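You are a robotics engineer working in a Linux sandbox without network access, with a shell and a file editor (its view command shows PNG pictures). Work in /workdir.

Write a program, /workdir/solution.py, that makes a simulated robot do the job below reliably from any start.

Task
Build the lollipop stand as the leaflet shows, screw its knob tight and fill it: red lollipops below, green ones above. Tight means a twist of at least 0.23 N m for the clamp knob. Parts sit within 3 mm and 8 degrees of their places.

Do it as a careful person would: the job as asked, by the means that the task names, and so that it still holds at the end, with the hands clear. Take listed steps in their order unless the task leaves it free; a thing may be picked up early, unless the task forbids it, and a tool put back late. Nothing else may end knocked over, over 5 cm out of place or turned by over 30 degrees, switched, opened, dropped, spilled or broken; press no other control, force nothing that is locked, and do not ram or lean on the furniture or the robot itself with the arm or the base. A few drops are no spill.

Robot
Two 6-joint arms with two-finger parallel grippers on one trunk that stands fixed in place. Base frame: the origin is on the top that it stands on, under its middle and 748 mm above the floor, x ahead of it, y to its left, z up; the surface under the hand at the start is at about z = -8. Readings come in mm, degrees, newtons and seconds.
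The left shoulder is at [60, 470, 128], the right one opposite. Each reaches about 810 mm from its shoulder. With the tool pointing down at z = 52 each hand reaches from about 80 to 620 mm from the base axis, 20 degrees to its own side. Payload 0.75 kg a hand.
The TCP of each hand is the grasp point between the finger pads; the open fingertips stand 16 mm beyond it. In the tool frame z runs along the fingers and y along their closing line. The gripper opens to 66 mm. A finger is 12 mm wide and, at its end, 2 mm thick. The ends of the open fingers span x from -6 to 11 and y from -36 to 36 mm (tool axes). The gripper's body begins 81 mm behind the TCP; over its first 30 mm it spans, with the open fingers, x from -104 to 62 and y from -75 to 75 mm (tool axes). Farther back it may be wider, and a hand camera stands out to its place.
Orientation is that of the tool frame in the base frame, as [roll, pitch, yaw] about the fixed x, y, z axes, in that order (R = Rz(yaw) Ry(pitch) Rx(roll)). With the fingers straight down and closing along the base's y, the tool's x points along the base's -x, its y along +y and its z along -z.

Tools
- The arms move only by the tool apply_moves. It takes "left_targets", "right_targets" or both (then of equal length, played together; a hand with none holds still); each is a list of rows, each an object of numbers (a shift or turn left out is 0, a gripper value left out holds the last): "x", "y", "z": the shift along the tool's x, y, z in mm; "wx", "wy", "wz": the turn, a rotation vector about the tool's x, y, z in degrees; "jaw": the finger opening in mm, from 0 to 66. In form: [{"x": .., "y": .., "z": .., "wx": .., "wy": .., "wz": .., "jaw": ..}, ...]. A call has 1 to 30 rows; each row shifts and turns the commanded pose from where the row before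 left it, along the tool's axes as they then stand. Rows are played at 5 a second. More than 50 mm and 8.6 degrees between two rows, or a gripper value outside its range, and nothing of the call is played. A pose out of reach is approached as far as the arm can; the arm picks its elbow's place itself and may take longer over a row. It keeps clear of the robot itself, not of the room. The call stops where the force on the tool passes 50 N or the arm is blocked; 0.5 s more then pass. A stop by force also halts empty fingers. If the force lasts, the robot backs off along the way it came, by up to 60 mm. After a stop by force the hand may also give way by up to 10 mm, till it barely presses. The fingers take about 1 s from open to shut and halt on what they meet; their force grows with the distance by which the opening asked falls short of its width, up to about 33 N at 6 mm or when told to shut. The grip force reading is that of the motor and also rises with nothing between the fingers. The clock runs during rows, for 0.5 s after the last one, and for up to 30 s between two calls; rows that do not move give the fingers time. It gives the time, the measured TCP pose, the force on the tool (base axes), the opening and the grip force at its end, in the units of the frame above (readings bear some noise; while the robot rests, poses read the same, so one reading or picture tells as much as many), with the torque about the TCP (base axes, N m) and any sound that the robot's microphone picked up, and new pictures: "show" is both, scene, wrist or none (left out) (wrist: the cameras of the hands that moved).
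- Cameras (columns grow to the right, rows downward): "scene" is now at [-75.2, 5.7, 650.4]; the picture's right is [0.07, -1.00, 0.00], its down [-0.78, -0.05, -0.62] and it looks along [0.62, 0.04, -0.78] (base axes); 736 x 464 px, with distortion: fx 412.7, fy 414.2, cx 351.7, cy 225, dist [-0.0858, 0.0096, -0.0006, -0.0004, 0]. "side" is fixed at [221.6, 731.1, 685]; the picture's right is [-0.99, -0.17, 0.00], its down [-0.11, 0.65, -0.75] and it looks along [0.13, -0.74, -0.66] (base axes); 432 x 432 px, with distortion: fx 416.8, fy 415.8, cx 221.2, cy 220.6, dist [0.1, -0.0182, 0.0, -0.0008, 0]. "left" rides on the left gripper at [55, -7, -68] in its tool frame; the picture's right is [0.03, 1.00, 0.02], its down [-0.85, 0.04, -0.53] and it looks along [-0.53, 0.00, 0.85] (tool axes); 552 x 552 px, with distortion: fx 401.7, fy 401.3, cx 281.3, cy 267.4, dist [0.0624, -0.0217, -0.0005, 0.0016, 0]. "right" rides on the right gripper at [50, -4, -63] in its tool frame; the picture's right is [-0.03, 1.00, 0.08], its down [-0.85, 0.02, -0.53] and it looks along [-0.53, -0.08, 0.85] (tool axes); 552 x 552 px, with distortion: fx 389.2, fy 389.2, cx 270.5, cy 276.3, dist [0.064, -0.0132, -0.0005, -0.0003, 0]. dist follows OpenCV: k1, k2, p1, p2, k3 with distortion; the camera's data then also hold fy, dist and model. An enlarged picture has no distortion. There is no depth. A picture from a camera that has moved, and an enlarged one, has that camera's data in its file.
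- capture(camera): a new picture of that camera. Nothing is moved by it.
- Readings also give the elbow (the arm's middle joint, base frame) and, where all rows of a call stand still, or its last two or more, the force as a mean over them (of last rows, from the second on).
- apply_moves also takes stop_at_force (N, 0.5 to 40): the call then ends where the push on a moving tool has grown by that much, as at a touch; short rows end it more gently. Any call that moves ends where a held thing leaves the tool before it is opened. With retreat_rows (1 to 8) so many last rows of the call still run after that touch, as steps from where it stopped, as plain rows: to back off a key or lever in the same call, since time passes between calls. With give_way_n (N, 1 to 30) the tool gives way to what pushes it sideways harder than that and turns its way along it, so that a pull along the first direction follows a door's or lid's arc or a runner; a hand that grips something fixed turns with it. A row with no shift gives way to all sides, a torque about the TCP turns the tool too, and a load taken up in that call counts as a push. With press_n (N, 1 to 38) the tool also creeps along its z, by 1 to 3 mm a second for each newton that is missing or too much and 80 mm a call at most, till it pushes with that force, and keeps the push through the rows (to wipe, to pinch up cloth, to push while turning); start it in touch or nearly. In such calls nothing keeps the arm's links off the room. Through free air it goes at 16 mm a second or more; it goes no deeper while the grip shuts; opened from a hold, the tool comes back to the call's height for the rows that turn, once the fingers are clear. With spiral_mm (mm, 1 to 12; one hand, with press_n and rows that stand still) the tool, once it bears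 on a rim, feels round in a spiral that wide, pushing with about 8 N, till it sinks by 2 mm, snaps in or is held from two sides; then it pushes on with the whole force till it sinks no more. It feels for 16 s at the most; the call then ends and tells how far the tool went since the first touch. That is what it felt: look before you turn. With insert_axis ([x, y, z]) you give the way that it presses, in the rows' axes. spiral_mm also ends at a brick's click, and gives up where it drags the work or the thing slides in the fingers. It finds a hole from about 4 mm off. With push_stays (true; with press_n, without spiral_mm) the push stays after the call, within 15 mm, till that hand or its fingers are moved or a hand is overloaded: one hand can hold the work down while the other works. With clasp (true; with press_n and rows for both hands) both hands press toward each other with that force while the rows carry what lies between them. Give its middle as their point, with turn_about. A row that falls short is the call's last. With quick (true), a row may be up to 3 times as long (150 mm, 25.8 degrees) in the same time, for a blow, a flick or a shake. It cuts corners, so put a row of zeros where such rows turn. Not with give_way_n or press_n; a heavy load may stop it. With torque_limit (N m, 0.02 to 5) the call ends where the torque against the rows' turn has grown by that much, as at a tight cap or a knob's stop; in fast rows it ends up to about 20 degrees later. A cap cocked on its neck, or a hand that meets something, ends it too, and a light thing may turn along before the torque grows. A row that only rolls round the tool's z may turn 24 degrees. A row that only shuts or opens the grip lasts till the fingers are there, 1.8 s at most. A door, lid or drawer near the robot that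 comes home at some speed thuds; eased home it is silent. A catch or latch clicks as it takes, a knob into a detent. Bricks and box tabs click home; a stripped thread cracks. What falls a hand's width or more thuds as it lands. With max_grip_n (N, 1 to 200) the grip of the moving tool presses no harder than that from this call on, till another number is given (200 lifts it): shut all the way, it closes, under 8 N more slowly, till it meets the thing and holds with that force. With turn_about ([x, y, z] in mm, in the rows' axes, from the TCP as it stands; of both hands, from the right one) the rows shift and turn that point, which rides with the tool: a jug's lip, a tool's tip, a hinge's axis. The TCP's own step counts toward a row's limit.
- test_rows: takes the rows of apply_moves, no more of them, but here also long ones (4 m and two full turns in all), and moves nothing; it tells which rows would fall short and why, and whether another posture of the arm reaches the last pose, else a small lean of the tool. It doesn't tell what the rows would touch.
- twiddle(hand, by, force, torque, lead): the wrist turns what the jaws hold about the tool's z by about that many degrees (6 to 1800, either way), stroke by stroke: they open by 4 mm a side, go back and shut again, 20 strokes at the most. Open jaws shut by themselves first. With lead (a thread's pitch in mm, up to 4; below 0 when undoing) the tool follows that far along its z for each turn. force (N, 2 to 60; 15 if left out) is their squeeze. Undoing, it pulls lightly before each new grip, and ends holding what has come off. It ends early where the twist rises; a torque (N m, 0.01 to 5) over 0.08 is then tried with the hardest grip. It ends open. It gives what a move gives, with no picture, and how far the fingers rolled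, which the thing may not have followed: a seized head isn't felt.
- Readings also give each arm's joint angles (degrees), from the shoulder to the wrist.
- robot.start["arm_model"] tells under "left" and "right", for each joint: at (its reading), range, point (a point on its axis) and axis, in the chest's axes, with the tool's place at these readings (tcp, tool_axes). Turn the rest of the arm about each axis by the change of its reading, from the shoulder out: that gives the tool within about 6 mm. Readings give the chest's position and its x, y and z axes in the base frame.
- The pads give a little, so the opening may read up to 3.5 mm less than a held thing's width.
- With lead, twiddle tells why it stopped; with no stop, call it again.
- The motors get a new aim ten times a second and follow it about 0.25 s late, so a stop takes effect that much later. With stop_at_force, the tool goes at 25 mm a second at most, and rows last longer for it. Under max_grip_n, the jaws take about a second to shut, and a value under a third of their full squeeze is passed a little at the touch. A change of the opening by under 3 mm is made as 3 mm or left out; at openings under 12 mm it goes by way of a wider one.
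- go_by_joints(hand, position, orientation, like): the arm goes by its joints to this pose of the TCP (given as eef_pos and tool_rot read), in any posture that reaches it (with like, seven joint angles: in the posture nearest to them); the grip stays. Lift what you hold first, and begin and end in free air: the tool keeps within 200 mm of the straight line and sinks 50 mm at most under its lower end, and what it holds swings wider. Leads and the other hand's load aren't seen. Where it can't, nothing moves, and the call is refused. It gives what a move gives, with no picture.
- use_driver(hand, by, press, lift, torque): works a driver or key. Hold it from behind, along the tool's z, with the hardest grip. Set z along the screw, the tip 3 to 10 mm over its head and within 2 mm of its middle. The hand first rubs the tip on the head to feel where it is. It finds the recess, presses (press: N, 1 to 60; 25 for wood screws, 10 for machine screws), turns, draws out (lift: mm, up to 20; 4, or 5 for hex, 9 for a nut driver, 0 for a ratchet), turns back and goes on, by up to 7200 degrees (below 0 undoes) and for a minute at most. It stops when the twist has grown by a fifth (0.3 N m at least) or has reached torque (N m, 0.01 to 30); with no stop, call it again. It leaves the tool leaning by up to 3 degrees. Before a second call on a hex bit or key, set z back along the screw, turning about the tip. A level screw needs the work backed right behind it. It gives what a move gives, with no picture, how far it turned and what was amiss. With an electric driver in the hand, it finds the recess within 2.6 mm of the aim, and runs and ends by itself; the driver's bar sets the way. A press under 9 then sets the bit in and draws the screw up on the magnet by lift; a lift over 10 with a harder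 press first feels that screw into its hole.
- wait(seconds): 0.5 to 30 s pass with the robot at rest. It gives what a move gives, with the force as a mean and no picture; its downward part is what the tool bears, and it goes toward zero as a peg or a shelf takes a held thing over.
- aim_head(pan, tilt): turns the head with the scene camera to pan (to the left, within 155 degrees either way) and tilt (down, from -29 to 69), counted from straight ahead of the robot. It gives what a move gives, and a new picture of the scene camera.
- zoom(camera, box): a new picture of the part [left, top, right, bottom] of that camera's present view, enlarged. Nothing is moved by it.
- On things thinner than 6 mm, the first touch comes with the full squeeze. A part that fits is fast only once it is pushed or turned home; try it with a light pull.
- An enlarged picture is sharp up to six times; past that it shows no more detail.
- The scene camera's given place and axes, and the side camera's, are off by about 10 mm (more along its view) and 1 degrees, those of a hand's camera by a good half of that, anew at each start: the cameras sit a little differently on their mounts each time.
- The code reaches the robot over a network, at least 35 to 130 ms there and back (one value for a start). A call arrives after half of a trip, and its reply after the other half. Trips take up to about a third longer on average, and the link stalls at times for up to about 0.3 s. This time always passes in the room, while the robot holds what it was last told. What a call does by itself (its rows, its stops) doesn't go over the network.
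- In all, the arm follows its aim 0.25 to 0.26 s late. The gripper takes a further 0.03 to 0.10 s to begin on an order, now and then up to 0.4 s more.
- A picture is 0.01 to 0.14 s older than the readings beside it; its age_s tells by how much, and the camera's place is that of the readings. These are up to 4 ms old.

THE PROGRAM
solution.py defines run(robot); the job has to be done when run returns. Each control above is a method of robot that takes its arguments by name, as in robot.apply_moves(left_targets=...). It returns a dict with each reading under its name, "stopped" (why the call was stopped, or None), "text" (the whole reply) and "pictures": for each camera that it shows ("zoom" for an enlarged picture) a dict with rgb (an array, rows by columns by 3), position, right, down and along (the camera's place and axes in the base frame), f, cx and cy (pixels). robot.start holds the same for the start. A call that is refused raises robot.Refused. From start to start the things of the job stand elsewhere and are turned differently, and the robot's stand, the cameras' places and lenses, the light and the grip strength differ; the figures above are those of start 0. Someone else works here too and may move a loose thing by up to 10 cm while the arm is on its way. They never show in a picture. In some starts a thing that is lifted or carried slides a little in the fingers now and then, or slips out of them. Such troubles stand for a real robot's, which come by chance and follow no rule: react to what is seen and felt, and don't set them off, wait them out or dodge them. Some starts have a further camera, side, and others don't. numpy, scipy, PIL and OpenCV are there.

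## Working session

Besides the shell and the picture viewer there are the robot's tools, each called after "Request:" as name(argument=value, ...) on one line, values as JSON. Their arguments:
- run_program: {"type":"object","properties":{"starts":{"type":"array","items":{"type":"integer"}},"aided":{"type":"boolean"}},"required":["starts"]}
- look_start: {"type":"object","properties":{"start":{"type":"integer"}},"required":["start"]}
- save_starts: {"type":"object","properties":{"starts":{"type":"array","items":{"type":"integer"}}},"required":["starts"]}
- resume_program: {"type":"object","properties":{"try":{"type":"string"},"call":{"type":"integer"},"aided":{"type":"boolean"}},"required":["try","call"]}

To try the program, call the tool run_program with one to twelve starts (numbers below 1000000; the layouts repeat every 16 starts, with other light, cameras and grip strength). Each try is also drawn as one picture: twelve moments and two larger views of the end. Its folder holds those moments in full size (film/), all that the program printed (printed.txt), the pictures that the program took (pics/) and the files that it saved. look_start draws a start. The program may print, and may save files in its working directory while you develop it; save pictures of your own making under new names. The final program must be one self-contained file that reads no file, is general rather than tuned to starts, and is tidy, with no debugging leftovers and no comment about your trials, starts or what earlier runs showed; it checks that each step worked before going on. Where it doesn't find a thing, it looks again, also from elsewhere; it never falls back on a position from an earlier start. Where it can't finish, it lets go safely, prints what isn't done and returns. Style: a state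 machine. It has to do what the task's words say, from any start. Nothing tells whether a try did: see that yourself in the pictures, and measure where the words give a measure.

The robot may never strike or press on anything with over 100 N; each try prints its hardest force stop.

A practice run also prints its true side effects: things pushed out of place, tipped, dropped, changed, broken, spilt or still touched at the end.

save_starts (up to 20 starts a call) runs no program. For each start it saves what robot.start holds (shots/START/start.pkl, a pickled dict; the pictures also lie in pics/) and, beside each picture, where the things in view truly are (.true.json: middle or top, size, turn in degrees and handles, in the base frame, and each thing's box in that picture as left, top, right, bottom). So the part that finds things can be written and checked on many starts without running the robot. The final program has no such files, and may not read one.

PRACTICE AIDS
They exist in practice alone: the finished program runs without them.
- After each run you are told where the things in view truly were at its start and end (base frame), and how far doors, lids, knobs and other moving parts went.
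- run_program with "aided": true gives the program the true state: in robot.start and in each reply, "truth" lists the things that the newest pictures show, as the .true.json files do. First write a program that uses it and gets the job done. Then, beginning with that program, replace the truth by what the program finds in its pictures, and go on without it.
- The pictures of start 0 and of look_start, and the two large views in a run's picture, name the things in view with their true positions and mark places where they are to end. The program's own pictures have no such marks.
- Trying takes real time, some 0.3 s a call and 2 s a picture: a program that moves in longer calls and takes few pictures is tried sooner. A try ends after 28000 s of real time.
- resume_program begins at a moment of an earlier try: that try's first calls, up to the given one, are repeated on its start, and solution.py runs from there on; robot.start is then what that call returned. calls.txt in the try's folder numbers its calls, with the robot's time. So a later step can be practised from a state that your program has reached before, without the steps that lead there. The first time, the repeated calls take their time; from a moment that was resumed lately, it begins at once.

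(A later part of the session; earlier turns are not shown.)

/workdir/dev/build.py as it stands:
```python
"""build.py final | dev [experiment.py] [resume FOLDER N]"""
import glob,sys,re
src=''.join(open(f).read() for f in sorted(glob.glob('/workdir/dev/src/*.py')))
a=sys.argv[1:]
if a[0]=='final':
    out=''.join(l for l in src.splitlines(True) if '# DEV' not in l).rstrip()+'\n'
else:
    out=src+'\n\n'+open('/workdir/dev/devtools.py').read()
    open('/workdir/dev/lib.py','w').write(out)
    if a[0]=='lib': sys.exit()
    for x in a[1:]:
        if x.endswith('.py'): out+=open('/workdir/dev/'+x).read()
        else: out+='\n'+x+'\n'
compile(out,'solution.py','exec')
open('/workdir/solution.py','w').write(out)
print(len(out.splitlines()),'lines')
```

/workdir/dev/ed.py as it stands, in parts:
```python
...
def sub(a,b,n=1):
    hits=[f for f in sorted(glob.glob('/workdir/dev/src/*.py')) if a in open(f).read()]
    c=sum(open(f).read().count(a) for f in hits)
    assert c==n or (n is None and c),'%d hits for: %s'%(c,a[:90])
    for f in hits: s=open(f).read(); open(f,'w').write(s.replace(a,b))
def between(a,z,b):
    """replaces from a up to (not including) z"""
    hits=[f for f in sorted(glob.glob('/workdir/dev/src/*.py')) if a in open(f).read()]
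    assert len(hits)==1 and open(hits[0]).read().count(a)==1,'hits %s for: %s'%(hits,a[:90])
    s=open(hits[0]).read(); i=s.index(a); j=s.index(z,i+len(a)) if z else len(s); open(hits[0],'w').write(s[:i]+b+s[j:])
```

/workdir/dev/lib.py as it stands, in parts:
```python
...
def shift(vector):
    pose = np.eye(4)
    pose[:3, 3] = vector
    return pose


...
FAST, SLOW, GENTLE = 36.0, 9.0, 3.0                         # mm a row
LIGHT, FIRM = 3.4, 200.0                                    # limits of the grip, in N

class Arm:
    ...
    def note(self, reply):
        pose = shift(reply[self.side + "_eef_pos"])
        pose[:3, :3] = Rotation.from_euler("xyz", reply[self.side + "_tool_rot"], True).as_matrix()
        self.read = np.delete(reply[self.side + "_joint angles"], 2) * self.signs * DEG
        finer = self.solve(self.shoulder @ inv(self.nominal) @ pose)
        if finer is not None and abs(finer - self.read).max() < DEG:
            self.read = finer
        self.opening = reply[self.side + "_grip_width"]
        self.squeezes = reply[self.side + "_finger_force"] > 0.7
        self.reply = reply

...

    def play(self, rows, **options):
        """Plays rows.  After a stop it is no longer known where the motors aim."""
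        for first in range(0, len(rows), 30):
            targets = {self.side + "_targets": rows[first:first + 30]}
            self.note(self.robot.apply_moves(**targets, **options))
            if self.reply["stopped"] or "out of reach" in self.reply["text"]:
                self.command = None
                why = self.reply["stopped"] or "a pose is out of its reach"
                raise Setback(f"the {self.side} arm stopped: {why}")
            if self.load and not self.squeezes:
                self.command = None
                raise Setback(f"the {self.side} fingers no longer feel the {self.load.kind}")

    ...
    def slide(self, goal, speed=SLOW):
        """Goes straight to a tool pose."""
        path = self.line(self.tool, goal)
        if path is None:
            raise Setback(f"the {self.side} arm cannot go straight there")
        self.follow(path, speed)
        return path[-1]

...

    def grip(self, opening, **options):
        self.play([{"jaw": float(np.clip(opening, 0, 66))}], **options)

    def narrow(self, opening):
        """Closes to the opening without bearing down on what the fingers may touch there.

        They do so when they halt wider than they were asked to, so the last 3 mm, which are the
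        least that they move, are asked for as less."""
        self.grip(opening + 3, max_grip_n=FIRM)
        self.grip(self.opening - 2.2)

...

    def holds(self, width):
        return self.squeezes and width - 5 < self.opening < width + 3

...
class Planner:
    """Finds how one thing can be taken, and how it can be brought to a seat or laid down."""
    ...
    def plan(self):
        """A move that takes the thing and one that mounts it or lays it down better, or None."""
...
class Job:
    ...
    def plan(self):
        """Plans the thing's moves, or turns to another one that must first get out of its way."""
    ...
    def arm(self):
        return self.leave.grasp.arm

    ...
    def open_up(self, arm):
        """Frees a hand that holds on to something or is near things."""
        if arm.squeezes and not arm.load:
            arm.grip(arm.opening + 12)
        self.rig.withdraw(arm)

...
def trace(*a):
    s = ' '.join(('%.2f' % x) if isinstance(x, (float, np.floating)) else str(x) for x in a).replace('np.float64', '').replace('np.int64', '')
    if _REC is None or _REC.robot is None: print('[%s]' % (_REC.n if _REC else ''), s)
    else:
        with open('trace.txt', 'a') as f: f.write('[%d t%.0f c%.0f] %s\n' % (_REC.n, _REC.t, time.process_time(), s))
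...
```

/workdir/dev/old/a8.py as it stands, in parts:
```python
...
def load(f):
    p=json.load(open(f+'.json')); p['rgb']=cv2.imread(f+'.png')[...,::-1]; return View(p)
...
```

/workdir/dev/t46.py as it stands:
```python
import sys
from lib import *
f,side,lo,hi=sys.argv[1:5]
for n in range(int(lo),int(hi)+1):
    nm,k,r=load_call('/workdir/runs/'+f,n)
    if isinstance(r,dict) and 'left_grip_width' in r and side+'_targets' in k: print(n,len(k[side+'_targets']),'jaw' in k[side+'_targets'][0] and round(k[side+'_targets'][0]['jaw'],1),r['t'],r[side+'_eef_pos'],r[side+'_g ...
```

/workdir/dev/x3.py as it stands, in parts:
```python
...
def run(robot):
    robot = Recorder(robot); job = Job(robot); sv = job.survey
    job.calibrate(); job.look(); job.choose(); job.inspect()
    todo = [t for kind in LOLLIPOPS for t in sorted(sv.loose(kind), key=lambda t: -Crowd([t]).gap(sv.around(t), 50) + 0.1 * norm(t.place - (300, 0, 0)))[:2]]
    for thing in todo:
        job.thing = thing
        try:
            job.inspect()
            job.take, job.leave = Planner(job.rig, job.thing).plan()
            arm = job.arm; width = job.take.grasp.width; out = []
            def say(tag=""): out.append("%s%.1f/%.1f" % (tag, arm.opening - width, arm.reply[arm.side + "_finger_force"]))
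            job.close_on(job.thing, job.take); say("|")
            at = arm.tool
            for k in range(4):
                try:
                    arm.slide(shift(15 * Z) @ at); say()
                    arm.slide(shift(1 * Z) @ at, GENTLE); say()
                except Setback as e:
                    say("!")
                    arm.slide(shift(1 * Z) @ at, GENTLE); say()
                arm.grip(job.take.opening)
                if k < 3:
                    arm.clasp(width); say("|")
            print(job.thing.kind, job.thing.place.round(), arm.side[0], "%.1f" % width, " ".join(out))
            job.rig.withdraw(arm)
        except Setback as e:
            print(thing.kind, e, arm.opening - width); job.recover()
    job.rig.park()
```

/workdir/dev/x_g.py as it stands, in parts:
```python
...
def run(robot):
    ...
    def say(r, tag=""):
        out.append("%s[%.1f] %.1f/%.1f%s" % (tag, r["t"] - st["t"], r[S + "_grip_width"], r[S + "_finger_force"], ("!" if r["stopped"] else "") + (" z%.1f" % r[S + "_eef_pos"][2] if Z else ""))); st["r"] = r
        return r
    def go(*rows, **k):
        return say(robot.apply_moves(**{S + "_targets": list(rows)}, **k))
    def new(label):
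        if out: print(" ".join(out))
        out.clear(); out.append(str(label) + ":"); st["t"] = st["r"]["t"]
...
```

```bash
cd /workdir/dev; cat ed.py; cat > e.py <<'E'
from ed import *
between('    def grip(self, opening, **options):','    def holds(self, width):','''    def grip(self, opening):
        """Moves the fingers.  A soft thing that gives between them may end the call as if lost."""
        rows = [{"jaw": float(np.clip(opening, 0, 66))}]
        self.note(self.robot.apply_moves(**{self.side + "_targets": rows}))
        if self.reply["stopped"]:
            trace("  grip stop", self.reply["stopped"][:70], self.opening, self.squeeze)  # DEV
            self.command = None

    def narrow(self, opening):
        """Closes to the opening without bearing down on what the fingers may touch there.

        They do so when they halt wider than they were asked to, so the last 3 mm, which are the
        least that they move, are asked for as less."""
        self.grip(opening + 3)
        self.grip(self.opening - 2.2)

    def clasp(self, width):
        """Takes a soft thing lightly, by closing a millimetre farther at each try."""
        self.narrow(width + 2)
        for _ in range(10):
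            if self.squeeze > LIGHT:
                break
            self.grip(self.opening + 5)
            self.narrow(self.opening - 6)

''')
sub('self.squeezes = reply[self.side + "_finger_force"] > 0.7','self.squeeze = reply[self.side + "_finger_force"]')
sub('if self.load and not self.squeezes:','if self.load and self.squeeze < TOUCH:')
sub('return self.squeezes and','return self.squeeze > TOUCH and')
sub('if arm.squeezes and not','if arm.squeeze > TOUCH and not')
sub('LIGHT, FIRM = 3.4, 200.0                                    # limits of the grip, in N','TOUCH, LIGHT = 0.7, 2.5                                     # N of grip')
sub(', max_grip_n=FIRM','',None)
sub('def play(self, rows, **options)','def play(self, rows)')
sub('(**targets, **options)','(**targets)')
E
python3 e.py; grep -n "squeezes\|FIRM" src/*; python3 - <<'E'
s=open('x3.py').read()
s=s.replace("job.take, job.leave = Planner(job.rig, job.thing).plan()","plan = Planner(job.rig, job.thing).plan()\n            if not plan: continue\n            job.take, job.leave = plan")
s=s.replace("arm.slide(shift(15 * Z) @ at); say()","arm.slide(shift(45 * Z) @ at); arm.slide(shift(10 * Z) @ at, FAST); say()")
open('x3.py','w').write(s)
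E
python3 build.py dev x3.py
```

```text
import glob
def sub(a,b,n=1):
    hits=[f for f in sorted(glob.glob('/workdir/dev/src/*.py')) if a in open(f).read()]
    c=sum(open(f).read().count(a) for f in hits)
    assert c==n or (n is None and c),'%d hits for: %s'%(c,a[:90])
    for f in hits: s=open(f).read(); open(f,'w').write(s.replace(a,b))
def between(a,z,b):
    """replaces from a up to (not including) z"""
    hits=[f for f in sorted(glob.glob('/workdir/dev/src/*.py')) if a in open(f).read()]
    assert len(hits)==1 and open(hits[0]).read().count(a)==1,'hits %s for: %s'%(hits,a[:90])
    s=open(hits[0]).read(); i=s.index(a); j=s.index(z,i+len(a)) if z else len(s); open(hits[0],'w').write(s[:i]+b+s[j:])
2467 lines
```

Request:
run_program(starts=[119,162,15,166], aided=true)

```text
start 119: the program ran to its end; ended at 625 s after 480 calls; force stops 0; side effects: none; picture: runs/062_start119/film.png
truly, at the start (base frame, mm): large tier middle [157.0, 258.0, 9.0], turned 68.0 degrees; small tier middle [284.0, -103.0, 9.0], turned -99.0 degrees; spacer sleeve middle [307.0, -244.0, 16.0], turned 158.0 degrees; red lollipop middle [404.0, 244.0, 22.0], turned -49.0 degrees; green lollipop middle [359.0, 86.0, 3.0], turned 37.0 degrees; green lollipop middle [369.0, 479.0, 3.0], turned -77.0 degrees; red lollipop middle [464.0, 319.0, 3.0], turned -117.0 degrees; green lollipop middle [86.0, -43.0, 3.0], turned 24.0 degrees; red lollipop middle [371.0, 66.0, 9.0], turned -73.0 degrees; green lollipop middle [392.0, -253.0, 3.0], turned 154.0 degrees; red lollipop middle [263.0, -352.0, 3.0], turned -124.0 degrees; clamp knob middle [193.0, -109.0, 9.0], turned 174.0 degrees; lollipop stand foot middle [277.0, 44.0, 74.0], turned -124.0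 degrees; lollipop holder middle [415.0, -163.0, 18.0], turned -70.0 degrees; lollipop holder middle [374.0, 254.0, 14.0], turned -85.0 degrees; leaflet middle [634.0, 155.0, 133.0], turned -81.0 degrees
truly, at the end (base frame, mm): large tier middle [157.0, 258.0, 9.0], turned 68.0 degrees; small tier middle [284.0, -103.0, 9.0], turned -99.0 degrees; spacer sleeve middle [307.0, -244.0, 16.0], turned 158.0 degrees; red lollipop middle [404.0, 244.0, 22.0], turned -49.0 degrees; green lollipop middle [359.0, 86.0, 3.0], turned 37.0 degrees; green lollipop middle [371.0, 480.0, 8.0], turned -72.0 degrees; red lollipop middle [464.0, 319.0, 3.0], turned -117.0 degrees; green lollipop middle [87.0, -44.0, 8.0], turned 28.0 degrees; red lollipop middle [370.0, 64.0, 9.0], turned -73.0 degrees; green lollipop middle [392.0, -253.0, 3.0], turned 154.0 degrees; red lollipop middle [262.0, -352.0, 3.0], turned -124.0 degrees; clamp knob middle [193.0, -109.0, 9.0], turned 174.0 degrees; lollipop holder middle [374.0, 254.0, 14.0], turned -85.0 degrees
red [ 288. -371.    7.] r 25.6 |-0.6/3.1 -0.6/2.5 -0.6/2.6 |-0.6/2.9 -0.6/2.3 -0.6/2.2 |-0.9/3.1 -0.9/2.4 -0.9/2.9 |-0.9/2.9 -0.9/2.8 -0.9/2.7
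red the left arm stopped: stopped in row 2 (left hand): the held thing left the tool; the commanded pose is now the measured one 0.2687414780244879
green [ 70. -16.   7.] r 25.9 |-0.0/3.4 !-0.2/2.5 -0.2/2.5 |0.4/2.7 !0.1/2.2 0.1/2.1 |0.5/2.6 !0.2/1.4 0.2/2.2 |-0.2/3.6 -0.2/3.5 -0.2/2.3
green [388. 493.   7.] l 25.6 |-0.5/2.8 -0.6/2.1 -0.5/3.0 |4.6/5.8 2.7/0.1 2.7/0.0 |-0.8/2.7 !-0.9/2.8 -0.9/2.3 |-0.8/2.7 !-0.6/2.7 -0.6/2.6

start 162: the program ran to its end; ended at 649 s after 520 calls; force stops 0; side effects: none; picture: runs/062_start162/film.png
truly, at the start (base frame, mm): large tier middle [182.0, 131.0, 12.0], turned 129.0 degrees; small tier middle [255.0, -385.0, 12.0], turned -47.0 degrees; spacer sleeve middle [501.0, -366.0, 19.0], turned -92.0 degrees; red lollipop middle [494.0, 165.0, 6.0], turned -38.0 degrees; green lollipop middle [406.0, -46.0, 6.0], turned 27.0 degrees; green lollipop middle [329.0, 47.0, 6.0], turned 69.0 degrees; red lollipop middle [454.0, 124.0, 6.0], turned -59.0 degrees; green lollipop middle [122.0, -100.0, 6.0], turned -139.0 degrees; red lollipop middle [416.0, -297.0, 6.0], turned -108.0 degrees; green lollipop middle [134.0, -284.0, 6.0], turned 78.0 degrees; red lollipop middle [240.0, -240.0, 6.0], turned -150.0 degrees; clamp knob middle [131.0, -308.0, 12.0], turned -178.0 degrees; lollipop holder middle [386.0, 101.0, 20.0], turned -62.0 degrees; lollipop stand foot middle [276.0, -119.0, 78.0], turned -87.0 degrees; lollipop holder middle [371.0, -335.0, 16.0], turned -80.0 degrees; leaflet middle [627.0, -94.0, 122.0], turned -76.0 degrees
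truly, at the end (base frame, mm): large tier middle [182.0, 131.0, 12.0], turned 129.0 degrees; small tier middle [255.0, -385.0, 12.0], turned -47.0 degrees; spacer sleeve middle [501.0, -366.0, 19.0], turned -92.0 degrees; red lollipop middle [494.0, 165.0, 6.0], turned -38.0 degrees; green lollipop middle [406.0, -46.0, 6.0], turned 27.0 degrees; green lollipop middle [328.0, 51.0, 6.0], turned 69.0 degrees; red lollipop middle [452.0, 126.0, 10.0], turned -84.0 degrees; green lollipop middle [122.0, -95.0, 6.0], turned -138.0 degrees; red lollipop middle [416.0, -297.0, 6.0], turned -108.0 degrees; green lollipop middle [134.0, -284.0, 6.0], turned 78.0 degrees; red lollipop middle [237.0, -237.0, 6.0], turned -150.0 degrees; clamp knob middle [131.0, -308.0, 12.0], turned -178.0 degrees; lollipop holder middle [371.0, -335.0, 16.0], turned -80.0 degrees
red [482. 129.  11.] l 25.6 |1.0/2.7 !1.0/1.7 1.0/2.7 |1.0/3.3 !1.0/2.5 1.0/2.5 |1.0/3.0 !1.0/3.0 1.0/2.2 |1.0/2.8 1.0/2.4 -0.0/0.0
red [ 241. -269.   10.] r 26.1 |-0.9/2.8 -0.9/2.7 -0.8/2.8 |-0.8/3.1 -0.8/3.0 -0.8/2.5 |-0.9/2.8 -0.9/3.1 -0.9/2.7 |-0.9/3.1 -0.9/2.3 -0.9/3.0
green [ 128. -130.   10.] r 25.6 |1.0/2.8 1.0/2.4 1.0/2.2 |0.8/2.8 0.8/3.4 1.0/3.1 |1.0/2.7 !1.0/2.4 1.0/2.4 |0.8/2.9 !0.6/3.1 0.6/2.7
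green [357.  50.  10.] l 25.6 |1.0/2.9 !1.0/2.2 1.0/2.0 |1.0/3.1 !1.0/2.7 1.0/2.4 |1.0/3.2 !1.0/2.9 1.0/2.3 |1.0/2.6 1.0/2.1 0.6/1.0

start 15: the program ran to its end; ended at 714 s after 532 calls; force stops 0; side effects: none; picture: runs/062_start15/film.png
truly, at the start (base frame, mm): large tier middle [200.0, 268.0, 5.0], turned 4.0 degrees; small tier middle [161.0, -309.0, 5.0], turned 132.0 degrees; spacer sleeve middle [336.0, -159.0, 11.0], turned 108.0 degrees; red lollipop middle [363.0, 407.0, -1.0], turned -32.0 degrees; green lollipop middle [272.0, 424.0, -1.0], turned -100.0 degrees; green lollipop middle [480.0, 32.0, 3.0], turned -99.0 degrees; red lollipop middle [145.0, 111.0, -1.0], turned -161.0 degrees; green lollipop middle [464.0, -189.0, -1.0], turned 43.0 degrees; red lollipop middle [497.0, -97.0, -1.0], turned 139.0 degrees; green lollipop middle [164.0, -204.0, -1.0], turned -71.0 degrees; red lollipop middle [462.0, 151.0, -1.0], turned -47.0 degrees; clamp knob middle [226.0, -61.0, 5.0], turned 134.0 degrees; lollipop holder middle [404.0, 298.0, 12.0], turned -76.0 degrees; lollipop stand foot middle [287.0, 93.0, 66.0], turned -132.0 degrees; lollipop holder middle [390.0, -100.0, 9.0], turned -85.0 degrees; leaflet middle [646.0, 156.0, 126.0], turned -79.0 degrees
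truly, at the end (base frame, mm): large tier middle [200.0, 268.0, 5.0], turned 4.0 degrees; small tier middle [161.0, -309.0, 5.0], turned 132.0 degrees; spacer sleeve middle [336.0, -159.0, 11.0], turned 108.0 degrees; red lollipop middle [363.0, 407.0, -1.0], turned -32.0 degrees; green lollipop middle [272.0, 424.0, -1.0], turned -100.0 degrees; green lollipop middle [479.0, 34.0, 3.0], turned -97.0 degrees; red lollipop middle [146.0, 112.0, -1.0], turned -159.0 degrees; green lollipop middle [464.0, -189.0, -1.0], turned 43.0 degrees; red lollipop middle [497.0, -93.0, 3.0], turned 164.0 degrees; green lollipop middle [165.0, -205.0, 3.0], turned -46.0 degrees; red lollipop middle [462.0, 151.0, -1.0], turned -47.0 degrees; clamp knob middle [226.0, -61.0, 5.0], turned 134.0 degrees; lollipop holder middle [404.0, 298.0, 12.0], turned -76.0 degrees
red [146. 143.   3.] l 24.5 |-0.4/3.8 -0.4/3.4 -0.7/2.8 |5.1/4.3 3.7/0.1 3.7/0.0 |1.7/3.0 0.7/0.6 0.7/0.1 |-0.4/3.2 !-0.4/2.7 -0.4/3.3
red [503. -66.   3.] r 24.2 |-0.7/2.7 !-0.7/2.9 -0.7/3.5 |-0.7/2.9 -0.7/3.2 !-0.7/2.5 -0.7/3.0 |-0.7/3.0 -0.7/3.4 -0.7/2.4 |-0.7/3.0 -0.7/3.2 -1.1/1.8
green [507.  32.   3.] l 24.2 |-1.1/4.2 -1.1/3.9 -1.4/3.2 |-0.4/2.6 -0.4/2.1 -0.7/0.9 |-0.7/2.7 -0.7/2.3 -1.1/0.7 |-0.7/2.9 -0.7/2.6 -1.1/0.4
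green [ 183. -181.    4.] r 24.2 |-0.7/3.1 -0.7/2.5 -0.7/2.8 |-0.7/2.7 -0.7/2.1 -0.7/2.7 |-0.7/3.5 -0.7/2.9 -0.7/3.0 |-0.4/2.7 -0.4/2.2 -0.4/1.4

start 166: the program ran to its end; ended at 557 s after 433 calls; force stops 0; side effects: none; picture: runs/062_start166/film.png
truly, at the start (base frame, mm): large tier middle [233.0, 160.0, 8.0], turned 170.0 degrees; small tier middle [204.0, -205.0, 8.0], turned 130.0 degrees; spacer sleeve middle [359.0, -303.0, 14.0], turned 18.0 degrees; red lollipop middle [505.0, 265.0, 2.0], turned -97.0 degrees; green lollipop middle [408.0, 185.0, 6.0], turned 12.0 degrees; green lollipop middle [196.0, -9.0, 2.0], turned -134.0 degrees; red lollipop middle [429.0, 67.0, 2.0], turned -43.0 degrees; green lollipop middle [557.0, -262.0, 2.0], turned 80.0 degrees; red lollipop middle [120.0, -5.0, 2.0], turned -4.0 degrees; green lollipop middle [405.0, -64.0, 2.0], turned -34.0 degrees; red lollipop middle [288.0, -303.0, 2.0], turned 174.0 degrees; clamp knob middle [371.0, -438.0, 8.0], turned -94.0 degrees; lollipop stand foot middle [329.0, -78.0, 66.0], turned -128.0 degrees; lollipop holder middle [400.0, 97.0, 15.0], turned -156.0 degrees; lollipop holder middle [432.0, -268.0, 12.0], turned -83.0 degrees; leaflet middle [689.0, -52.0, 136.0], turned -87.0 degrees
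truly, at the end (base frame, mm): large tier middle [233.0, 160.0, 8.0], turned 170.0 degrees; small tier middle [204.0, -205.0, 8.0], turned 130.0 degrees; spacer sleeve middle [359.0, -303.0, 14.0], turned 18.0 degrees; red lollipop middle [505.0, 265.0, 2.0], turned -97.0 degrees; green lollipop middle [408.0, 185.0, 6.0], turned 12.0 degrees; green lollipop middle [193.0, -10.0, 2.0], turned -133.0 degrees; red lollipop middle [429.0, 67.0, 2.0], turned -43.0 degrees; green lollipop middle [553.0, -264.0, 6.0], turned 84.0 degrees; red lollipop middle [116.0, -6.0, 2.0], turned -7.0 degrees; green lollipop middle [405.0, -64.0, 2.0], turned -34.0 degrees; red lollipop middle [285.0, -302.0, 2.0], turned 175.0 degrees; clamp knob middle [371.0, -438.0, 8.0], turned -94.0 degrees; lollipop holder middle [432.0, -268.0, 12.0], turned -83.0 degrees
red [ 285. -330.    6.] r 23.0 |-0.0/3.2 -0.0/2.6 -0.0/2.8 |0.4/2.7 0.4/2.6 0.4/2.4 |-0.0/2.9 -0.0/3.2 -0.0/2.9 |-0.0/3.2 -0.0/3.1 !-0.0/3.1 -0.0/3.2
red [117.  24.   7.] l 23.2 |0.9/2.6 0.9/1.8 0.9/1.8 |0.9/2.7 0.6/2.3 0.9/1.9 |0.6/2.8 0.6/3.1 0.6/2.9 |0.9/2.8 0.9/2.4 0.9/2.3
green [219. -17.   7.] r 23.0 |-0.0/2.8 -0.0/2.6 -0.0/2.8 |-0.3/4.2 -0.7/3.7 -0.7/3.7 |-0.3/3.0 -0.3/3.3 -0.3/3.0 |-0.0/2.7 -0.0/2.2 -0.0/1.7
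green [ 527. -261.    7.] r 22.6 |1.5/3.0 1.5/3.0 1.2/2.2 |1.5/3.9 !1.2/2.8 1.2/2.3 |1.9/2.9 1.9/2.1 1.2/0.6 |0.8/4.0 0.4/3.6 0.4/3.4
```

```bash
cd /workdir/dev; export OMP_NUM_THREADS=1; cat > t55.py <<'E'
import sys,glob,os
from lib import *
for f in sys.argv[1:]:
    N=len(glob.glob('/workdir/runs/%s/rec/[0-9]*.pkl'%f))
    C=[pickle.load(open('/workdir/runs/%s/rec/%04d.pkl'%(f,n),'rb')) for n in range(N)]
    print(f)
    for n,(nm,k,r) in enumerate(C[:-4]):
        side='left' if 'left_targets' in k else 'right'
        rows=k.get(side+'_targets',[{}])
        nxt=C[n+1][1].get(side+'_targets',[{'jaw':0}])
        if nm=='apply_moves' and 'jaw' in rows[0] and 'jaw' not in nxt[0] and r[side+'_finger_force']>1:
            ask=rows[0]['jaw']; out=[]
            nst=0
            m=n-1
            while 'jaw' in C[m][1].get(side+'_targets',[{}])[0]: nst+=bool(C[m][2]['stopped']); m-=1
            cyc=(n-m)//3
            for m in range(n,n+4):
                r2=C[m][2]
                if m>n and 'jaw' in C[m][1].get(side+'_targets',[{}])[0]: break
                out.append('%s[%.1f]%+.1f/%.1f'%('!'+r2['stopped'][15:17].strip() if r2['stopped'] else '',r2['t']-C[m-1][2]['t'],r2[side+'_grip_width']-ask,r2[side+'_finger_force']))
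            print(' ',n,side[0],'cyc',cyc,'st',nst,' '.join(out))
E
python3 t55.py 062_start119 062_start162 062_start166; python3 t46.py 062_start119 left 418 424 | cut -c1-110
```

```text
062_start119
  166 r cyc 5 st 1 !1[1.0]+0.0/3.1 [2.2]+0.0/2.6 [1.4]+0.0/2.5 [2.2]+0.0/2.6
  187 r cyc 6 st 1 !1[1.1]+0.0/2.9 [2.4]+0.0/2.5 [1.3]+0.0/2.3 [2.2]+0.0/2.2
  211 r cyc 7 st 2 !1[1.1]+0.0/3.1 [2.4]+0.0/2.8 [1.4]+0.0/2.4 [2.0]+0.0/2.9
  235 r cyc 7 st 3 !1[1.2]+0.1/2.9 [2.4]+0.1/2.4 [1.3]+0.1/2.8 [2.2]+0.1/2.7
  274 l cyc 3 st 2 !1[1.3]+0.2/2.6 [2.2]+0.2/2.2 [1.4]+0.2/3.1 [2.6]-0.5/1.0
  286 l cyc 3 st 1 [0.9]+0.6/3.9 [2.5]+0.4/4.2 [1.3]+0.4/3.8 [2.6]+0.4/4.0
  295 l cyc 2 st 0 [1.3]+0.2/3.4 !2[0.6]+0.2/2.9 !2[1.2]-0.1/2.6
  337 r cyc 5 st 2 [0.8]+0.2/3.4 !1[1.1]+0.0/2.5 [1.4]+0.0/2.5
  351 r cyc 4 st 1 [0.7]+0.0/2.7 !1[1.4]-0.3/2.2 [1.6]-0.3/2.1
  365 r cyc 4 st 0 [0.8]-0.0/2.6 !1[1.2]-0.3/1.4 [1.4]-0.3/2.2
  385 r cyc 6 st 2 !1[2.0]+0.0/3.6 [2.1]+0.0/2.8 [1.4]+0.0/3.5 [2.4]+0.0/2.3
  420 l cyc 4 st 0 !1[1.6]+0.0/2.8 [2.4]-0.1/2.2 [1.4]-0.1/2.1 [2.4]+0.0/3.0
  429 l cyc 2 st 0 [1.3]+0.9/5.8 [2.4]-1.0/0.1 [1.4]-1.0/0.1 [2.2]-1.0/0.0
  453 l cyc 7 st 2 [0.8]+0.1/2.7 !1[1.0]+0.0/2.8 [1.8]+0.0/2.3
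  473 l cyc 6 st 2 [0.8]+0.0/2.7 !1[1.0]+0.2/2.7 [1.4]+0.2/2.6
062_start162
  167 l cyc 4 st 2 [1.0]+0.2/2.7 !1[1.0]+0.2/1.7 [1.4]+0.2/2.7
  184 l cyc 5 st 3 [0.8]+0.2/3.3 !1[1.0]+0.2/2.5 [1.4]+0.2/2.5
  201 l cyc 5 st 3 [0.8]+0.2/3.0 !1[1.0]+0.2/3.0 [1.4]+0.2/2.2
  215 l cyc 4 st 1 !1[1.1]-0.1/2.8 [2.1]-0.1/2.1 [1.4]-0.1/2.4 [2.5]-1.1/0.0
  258 r cyc 6 st 2 !1[1.7]+0.1/2.8 [2.5]+0.1/3.1 [1.6]+0.1/2.7 [2.3]+0.2/2.8
  279 r cyc 6 st 1 !1[1.6]+0.1/3.1 [2.8]+0.1/2.3 [1.5]+0.1/3.0 [2.4]+0.1/2.5
  303 r cyc 7 st 2 !1[1.6]+0.0/2.8 [2.8]+0.0/2.6 [1.5]+0.0/3.1 [2.4]+0.0/2.7
  330 r cyc 8 st 2 !1[1.6]+0.1/3.1 [2.7]+0.1/2.6 [1.6]+0.1/2.3 [2.1]+0.1/3.0
  364 r cyc 3 st 1 !1[1.7]+0.0/2.8 [2.3]+0.0/2.5 [1.6]+0.0/2.4 [2.1]+0.0/2.2
  385 r cyc 6 st 3 !1[1.7]-0.0/2.8 [2.3]-0.0/2.9 [1.4]-0.0/3.4 [2.4]+0.2/3.1
  400 r cyc 4 st 2 [0.8]+0.0/2.7 !1[1.1]+0.0/2.4 [1.6]+0.0/2.4
  426 r cyc 8 st 4 [0.9]+0.1/2.9 !1[1.1]-0.1/3.1 [1.6]-0.1/2.7
  463 l cyc 4 st 2 [1.1]+0.0/2.9 !1[1.1]+0.0/2.2 [1.3]+0.0/2.0
  480 l cyc 5 st 3 [0.9]+0.2/3.1 !1[1.1]+0.2/2.7 [1.5]+0.2/2.4
  497 l cyc 5 st 3 [0.8]+0.2/3.2 !1[1.0]+0.2/2.9 [1.6]+0.2/2.3
  511 l cyc 4 st 1 !1[1.7]-0.1/2.6 [2.4]-0.1/2.2 [1.3]-0.1/2.1 [2.6]-0.5/1.0
062_start166
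  162 r cyc 4 st 0 [0.8]+0.0/3.2 [2.4]+0.0/2.8 [1.3]+0.0/2.6 [2.0]+0.0/2.8
  177 r cyc 4 st 0 [1.2]-0.0/2.7 [2.4]-0.0/2.4 [1.4]-0.0/2.6 [2.0]-0.0/2.4
  195 r cyc 5 st 0 [0.8]+0.0/2.9 [2.3]+0.0/3.1 [1.4]+0.0/3.2 [2.2]+0.0/2.9
  216 r cyc 6 st 0 [1.3]+0.0/3.2 [2.2]+0.0/3.2 [1.3]+0.0/3.1 !6[2.0]+0.0/3.1
  248 l cyc 2 st 0 [0.8]-0.3/2.6 [2.2]-0.3/2.5 [1.3]-0.3/1.8 [1.8]-0.3/1.8
  263 l cyc 4 st 0 [1.3]+0.4/2.7 [2.1]+0.1/2.5 [1.4]+0.1/2.3 [2.0]+0.4/1.9
  278 l cyc 4 st 0 [1.3]+0.1/2.8 [2.4]+0.1/2.9 [1.4]+0.1/3.1 [1.7]+0.1/2.9
  290 l cyc 3 st 0 [1.3]+0.0/2.8 [2.4]+0.0/2.3 [1.3]+0.0/2.4 [2.0]+0.0/2.3
  328 r cyc 5 st 0 [1.3]+0.0/2.8 [2.1]+0.0/2.7 [1.4]+0.0/2.6 [1.8]+0.0/2.8
  340 r cyc 3 st 0 [1.3]+0.4/4.2 [2.3]+0.0/4.4 [1.4]+0.0/3.7 [2.1]+0.0/3.7
  352 r cyc 3 st 0 [1.4]+0.1/3.0 [2.4]+0.1/3.1 [1.3]+0.1/3.3 [2.0]+0.1/3.0
  367 r cyc 4 st 0 [1.2]-0.4/2.7 [2.4]-0.4/2.6 [1.4]-0.4/2.2 [2.0]-0.4/1.7
  395 r cyc 2 st 0 !1[1.6]+0.0/3.0 [2.4]+0.0/2.3 [1.4]+0.0/3.0 [2.6]-0.3/2.2
  404 r cyc 2 st 0 [1.3]+0.4/3.9 !4[1.8]+0.1/2.8 [1.9]+0.1/2.3
  415 r cyc 3 st 0 [1.3]+0.1/2.9 [2.4]+0.1/2.1 [1.4]+0.1/2.1 [2.3]-0.6/0.6
  424 r cyc 2 st 0 [1.2]+0.8/4.0 [2.4]+0.4/3.7 [1.4]+0.4/3.6 [2.6]+0.4/3.4
418 1 30.4 549.4 [397.6, 495.5, 6.4] 30.3 0.0 [5.6, 1.2, -3.9]  
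419 1 27.3 550.2 [397.6, 495.5, 6.4] 27.3 0.0 [5.7, 0.4, -4.2]  
420 1 25.1 551.8 [397.6, 495.5, 6.3] 25.1 2.8 [1.9, 0.2, 0.9] stopped in row 1 (left hand): the held thing lef
421 9 False 554.2 [396.8, 494.1, 49.3] 25.0 2.2 [-0.3, -0.3, -5.9]  
422 4 False 555.6 [401.4, 498.0, 22.5] 25.0 2.1 [2.1, 0.1, 3.5]  
423 9 False 558.0 [395.1, 495.3, 3.5] 25.1 3.0 [3.0, 0.2, 6.6]  
424 1 43.6 559.0 [394.3, 494.7, 0.8] 43.9 0.1 [3.0, -0.1, 2.8]  
```

```bash
cd /workdir/dev; grep "^(200, [0-9]\|^(200, -2" ../runs/054_start119/printed.txt; python3 - <<'E'
s=open('x_g.py').read().replace('SIDE','"right"')
s+='''
    W = 25.7
    w = lambda: st["r"][S + "_grip_width"]
    def quiet(*rows): st["r"] = robot.apply_moves(**{S + "_targets": list(rows)}, max_grip_n=200)
    for extra in (0.7, 1.0, 1.4, 0.7):
        new(extra); quiet({"jaw": W + 4}); go({"jaw": w() - 2.2})
        for i in range(8):
            if st["r"][S + "_finger_force"] > 2.5: break
            quiet({"jaw": w() + 5}); quiet({"jaw": w() - 3}); go({"jaw": w() - 2.2})
        out.append("E"); go({"jaw": w() + extra})
        go({"z": -10}, {"z": -10}, {"z": -10}, {"z": -10}); go({"y": 30}, {"y": -30}, {"z": -30}, {"z": 30}); go({"wz": 8}, {"wz": -8}); go({"z": 10}, {"z": 10}, {"z": 10}, {"z": 5}, {"z": 3})
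        quiet({"jaw": 40})
    new("")
'''
open('../solution.py','w').write(s.replace("if Z else","if 0 else"))
E
```

```text
(200, -2.1): [0.8] 36.0/0.1 [1.6] 30.0/0.2 [2.4] 27.0/0.0 [3.4] 27.0/0.1 [4.3] 27.0/0.0
(200, -2.6): [1.0] 36.0/0.1 [1.8] 30.0/0.1 [2.6] 27.0/0.1 [3.6] 27.0/0.0 [4.6] 27.0/0.1
(200, 0.6): [1.0] 36.0/0.1 [1.9] 30.0/0.0 [2.7] 30.0/0.0 [3.7] 30.0/0.0 [4.7] 30.0/0.1
(200, 1.1): [0.8] 36.0/0.1 [1.8] 30.0/0.0 [2.6] 30.0/0.0 [3.5] 30.0/0.0 [4.5] 30.0/0.0
(200, 1.6): [1.0] 36.0/0.1 [2.0] 30.0/0.0 [2.8] 30.0/0.0 [3.8] 30.0/0.0 [4.8] 30.0/0.0
(200, 2.4): [1.0] 36.0/0.1 [2.0] 30.0/0.1 [3.2] 33.0/0.2 [4.2] 33.0/0.0 [5.2] 33.0/0.1
```

Request:
resume_program(try="047_start119", call=151, aided=true)

```text
start 119: the program ran to its end; ended at 292 s after 98 calls; force stops 0; side effects: none; picture: runs/063_start119/film.png
truly, at the start (base frame, mm): large tier middle [157.0, 258.0, 9.0], turned 68.0 degrees; small tier middle [284.0, -103.0, 9.0], turned -99.0 degrees; spacer sleeve middle [307.0, -244.0, 16.0], turned 158.0 degrees; red lollipop middle [404.0, 244.0, 22.0], turned -49.0 degrees; green lollipop middle [359.0, 86.0, 3.0], turned 37.0 degrees; green lollipop middle [369.0, 479.0, 3.0], turned -77.0 degrees; red lollipop middle [464.0, 319.0, 3.0], turned -117.0 degrees; green lollipop middle [86.0, -43.0, 3.0], turned 24.0 degrees; red lollipop middle [371.0, 66.0, 9.0], turned -73.0 degrees; green lollipop middle [392.0, -253.0, 3.0], turned 154.0 degrees; red lollipop middle [263.0, -352.0, 3.0], turned -124.0 degrees; clamp knob middle [193.0, -109.0, 9.0], turned 174.0 degrees; lollipop stand foot middle [277.0, 44.0, 74.0], turned -124.0 degrees; lollipop holder middle [415.0, -163.0, 18.0], turned -70.0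 degrees; lollipop holder middle [374.0, 254.0, 14.0], turned -85.0 degrees; leaflet middle [634.0, 155.0, 133.0], turned -81.0 degrees
truly, at the end (base frame, mm): large tier middle [157.0, 258.0, 9.0], turned 68.0 degrees; small tier middle [284.0, -103.0, 9.0], turned -99.0 degrees; spacer sleeve middle [307.0, -244.0, 16.0], turned 158.0 degrees; red lollipop middle [404.0, 244.0, 22.0], turned -49.0 degrees; green lollipop middle [359.0, 86.0, 3.0], turned 37.0 degrees; green lollipop middle [369.0, 479.0, 3.0], turned -77.0 degrees; red lollipop middle [464.0, 319.0, 3.0], turned -117.0 degrees; green lollipop middle [86.0, -43.0, 3.0], turned 24.0 degrees; red lollipop middle [371.0, 66.0, 9.0], turned -73.0 degrees; green lollipop middle [392.0, -253.0, 3.0], turned 154.0 degrees; red lollipop middle [268.0, -351.0, 8.0], turned -132.0 degrees; clamp knob middle [193.0, -109.0, 9.0], turned 174.0 degrees; lollipop holder middle [415.0, -163.0, 18.0], turned -70.0 degrees; lollipop holder middle [374.0, 254.0, 14.0], turned -85.0 degrees; lollipop stand foot middle [277.0, 44.0, 74.0], turned -124.0 degrees
0.7: [2.3] 27.0/0.0 [5.8] 26.3/0.5 [9.4] 25.5/1.8 [13.2] 25.1/2.2! [17.2] 25.0/2.5! [20.5] 24.7/3.2! E [21.3] 24.7/3.1 [22.6] 24.7/3.0 [24.0] 24.7/2.9 [25.0] 24.7/2.6 [26.6] 24.7/2.8
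1.0: [1.8] 26.8/0.3 [5.4] 26.0/0.8 [9.2] 25.5/1.5! [13.0] 25.1/2.4! [15.4] 25.0/2.2 [18.9] 25.0/3.5 E [19.7] 25.0/3.1 [21.1] 24.8/3.2 [22.5] 24.8/2.8 [23.5] 24.8/3.3 [25.1] 24.8/2.7
1.4: [2.3] 26.8/0.0 [5.4] 26.1/1.0 [9.0] 25.5/1.5! [12.1] 25.2/2.5! [16.0] 25.0/2.3! [19.9] 25.0/2.8! E [20.7] 25.0/3.2 [22.1] 25.0/2.8 [23.5] 25.0/2.9 [24.5] 24.8/3.0 [26.1] 24.8/3.1
0.7: [2.3] 26.8/0.1 [5.8] 25.9/0.1 [8.4] 25.0/0.1 [11.5] 24.2/1.5 [15.3] 23.7/1.8 [19.1] 23.4/2.2! [22.7] 22.9/1.6 [26.2] 22.8/2.8! E [26.9] 22.8/2.9 [28.3] 22.8/2.5 [29.7] 22.8/2.2 [30.7] 22.8/2.6 [32.3] 22.8/2.6
```

```bash
cd /workdir/dev; cat src/50_rig.py; grep -n "command" src/[46789]*.py
```

```text
# ------------------------------------------------------------------- the robot as a whole

BERTH = 10.0    # kept free, beyond the margins, on the way through the air


class Rig:
    """Both arms and the cameras, and the bodies that the arms must keep clear of."""

    def __init__(self, robot):
        self.robot = robot
        self.arms = [Arm(robot, "left"), Arm(robot, "right")]
        self.table = Body("table", shift(-6 * Z))
        self.room = [self.table, Body("room", np.eye(4))]
        self.room += [Body("mount", arm.shoulder) for arm in self.arms]
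        self.things = []
        self.tried = []     # tool poses at which a grip has been tried
        self.head = Picture(robot.aim_head(pan=0, tilt=60)["pictures"]["scene"])

    @property
    def level(self):
        """The height of the table's top."""
        return self.table.place[2]

    def other(self, arm):
        return self.arms[arm is self.arms[0]]

    def nearest(self, place):
        return min(self.arms, key=lambda arm: norm(arm.shoulder[:3, 3] - place))

    def obstacles(self, arm, more=()):
        other = self.other(arm)
        return Crowd([*self.room, *self.things, *other.bodies(), *other.carried(), *more])

    def clearance(self, arm, joints, obstacles, enough=BERTH):
        """The free room round the arm and its load, toward the room and its own upper arm."""
        *moving, forearm, upper_arm = arm.bodies(joints)
        hand = Crowd(moving + arm.carried(joints))
        enough = hand.gap(Crowd([upper_arm]), hand.gap(obstacles, enough))
        return Crowd([forearm]).gap(obstacles, enough)

    def routes(self, arm, goal):
        """Lists of joint angles that lead the arm to the goal clear of everything."""
        obstacles, start = self.obstacles(arm), arm.joints
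        ends = [(end, self.clearance(arm, end, obstacles) - 1) for end in (start, goal)]
        if ends[1][1] < -2:
            return

        def free(a, b):
            stations = np.linspace(a, b, math.ceil(norm(b - a) / (2 * DEG)) + 2)
            for joints in RANDOM.permutation(stations):
                wanted = min(BERTH, *(room + 0.4 * norm(joints - end) / DEG for end, room in ends))
                if self.clearance(arm, joints, obstacles) < wanted:
                    return False
            return True

        def raised(joints, noise):
            """Joint angles with the hand higher and drawn in toward the shoulder."""
            via = joints + RANDOM.normal(size=6) * noise
            via[1:3] += RANDOM.uniform(0.1, 1) * (PARKED - joints)[1:3] * RANDOM.uniform(0.5, 1, 2)
            via[1] -= RANDOM.uniform(0, 15) * DEG
            return np.clip(via, LOWEST + arm.error, HIGHEST + arm.error)

        if free(start, goal):
            yield [start, goal]
        firsts, seconds = [start], [goal]
        for noise in np.linspace(0, 30 * DEG, 100):
            if free(start, first := raised(start, noise)):
                firsts.append(first)
                if free(first, goal):
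                    yield [start, first, goal]
            if free(second := raised(goal, noise), goal):
                seconds.append(second)
                if free(start, second):
                    yield [start, second, goal]
            if min(len(firsts), len(seconds)) > 1 and free(firsts[-1], seconds[-1]):
                yield [start, firsts[-1], seconds[-1], goal]

    def travel(self, arm, goal):
        if abs(goal - arm.joints).max() < 0.7 * DEG:
            return
        if arm.command is None:
            arm.anchor()
        path = next(filter(arm.allows, itertools.islice(self.routes(arm, goal), 12)), None)
        if path is None:
            raise Setback(f"no free way for the {arm.side} arm")
        arm.trim = np.zeros(6)
        for leg in zip(path, path[1:]):
            arm.follow(leg, FAST)

    def withdraw(self, arm):
        """Draws a hand out into free air: a load straight up, empty fingers backward."""
        way, obstacles = Z if arm.load else -arm.tool[:3, 2], self.obstacles(arm)
        goal, widest = None, self.clearance(arm, arm.joints, obstacles)
        for length in range(10, 170, 10):
            pose = shift(length * way) @ arm.tool
            joints = arm.reach(pose, -2 * DEG)
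            if joints is None or widest >= BERTH:
                break
            room = self.clearance(arm, joints, obstacles)
            if room > widest:
                goal, widest = pose, room
            elif room < min(widest - 1, 1):
                break
        if goal is not None:
            arm.slide(goal)

    def park(self):
        for arm in sorted(self.arms, key=lambda arm: -arm.tool[2, 3]):
            self.travel(arm, PARKED)

    def developed(self, data, arm):
        """A picture just taken by a hand's camera or, with no arm, by the head's."""
        screens = arm.bodies()[:2] if arm else []
        screens += [body for other in self.arms if other is not arm for body in other.bodies()]
        return Picture(data, arm.tool @ arm.camera if arm else self.head.pose, screens, arm)

    def picture(self, arm=None):
        name = arm.side if arm else "scene"
        return self.developed(self.robot.capture(camera=name)["pictures"][name], arm)

    def close_up(self, place, radius, arm=None):
        """A new, enlarged picture of a ball round the place."""
        lens = arm.lens if arm else self.head
        ways = unit(np.array(list(itertools.product((-1, 0, 1), repeat=3))))
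        pixels = lens.pixels(place + radius * ways, arm.tool @ arm.camera if arm else None)
        low = np.clip(pixels.min(0), 0, lens.size - 40).astype(int)
        high = np.clip(pixels.max(0) + 1, low + 40, lens.size).astype(int)
        reply = self.robot.zoom(camera=arm.side if arm else "scene", box=low.tolist() + high.tolist())
        return self.developed(reply["pictures"]["zoom"], arm)

    def viewpoint(self, arm, points, ranges, slopes, eyes=(), more=(), subject=None, count=25):
        """Free joint angles from which the arm's camera sees the points well, with a rating.

        The view should cross those from the other eyes, and keep clear of more bodies."""
        obstacles = self.obstacles(arm, more)
        things = [thing for thing in self.things if thing.kind != "headroom" and thing is not subject]
        screens = Crowd([*things, *self.other(arm).bodies(), *more])
        middle, options = points.mean(0), []
        for _ in range(60 * count):
            slope, heading = RANDOM.uniform(*slopes) * DEG, RANDOM.uniform(0, 2 * math.pi)
            sight = put(turn(Z * heading) @ turn(Y * slope), X)
            eye = middle - RANDOM.uniform(*ranges) * sight
            camera = pointing(eye, sight) @ turn(Z * RANDOM.uniform(0, 2 * math.pi))
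            camera = camera @ turn(-X * RANDOM.uniform(0, 18) * DEG)
            joints = arm.reach(camera @ inv(arm.camera), 3 * DEG)
            if joints is None or self.clearance(arm, joints, obstacles, 2 * BERTH) < 2 * BERTH:
                continue
            seen = arm.lens.covers(points, 25, camera) & ~screens.hides(eye, points)
            seen &= ~Crowd(arm.bodies(joints)[:2]).hides(eye, points, 2)
            effort = 0.04 * abs(joints - arm.joints).max()
            crossing = min([0.8] + [norm(np.cross(sight, unit(middle - other))) for other in eyes])
            options.append((seen.mean() - (0.8 - crossing) - effort, joints))
            if len(options) == count:
                break
        return max(options, key=lambda option: option[0], default=(-math.inf, None))


src/60_calibration.py:97:            arm.command = None
```

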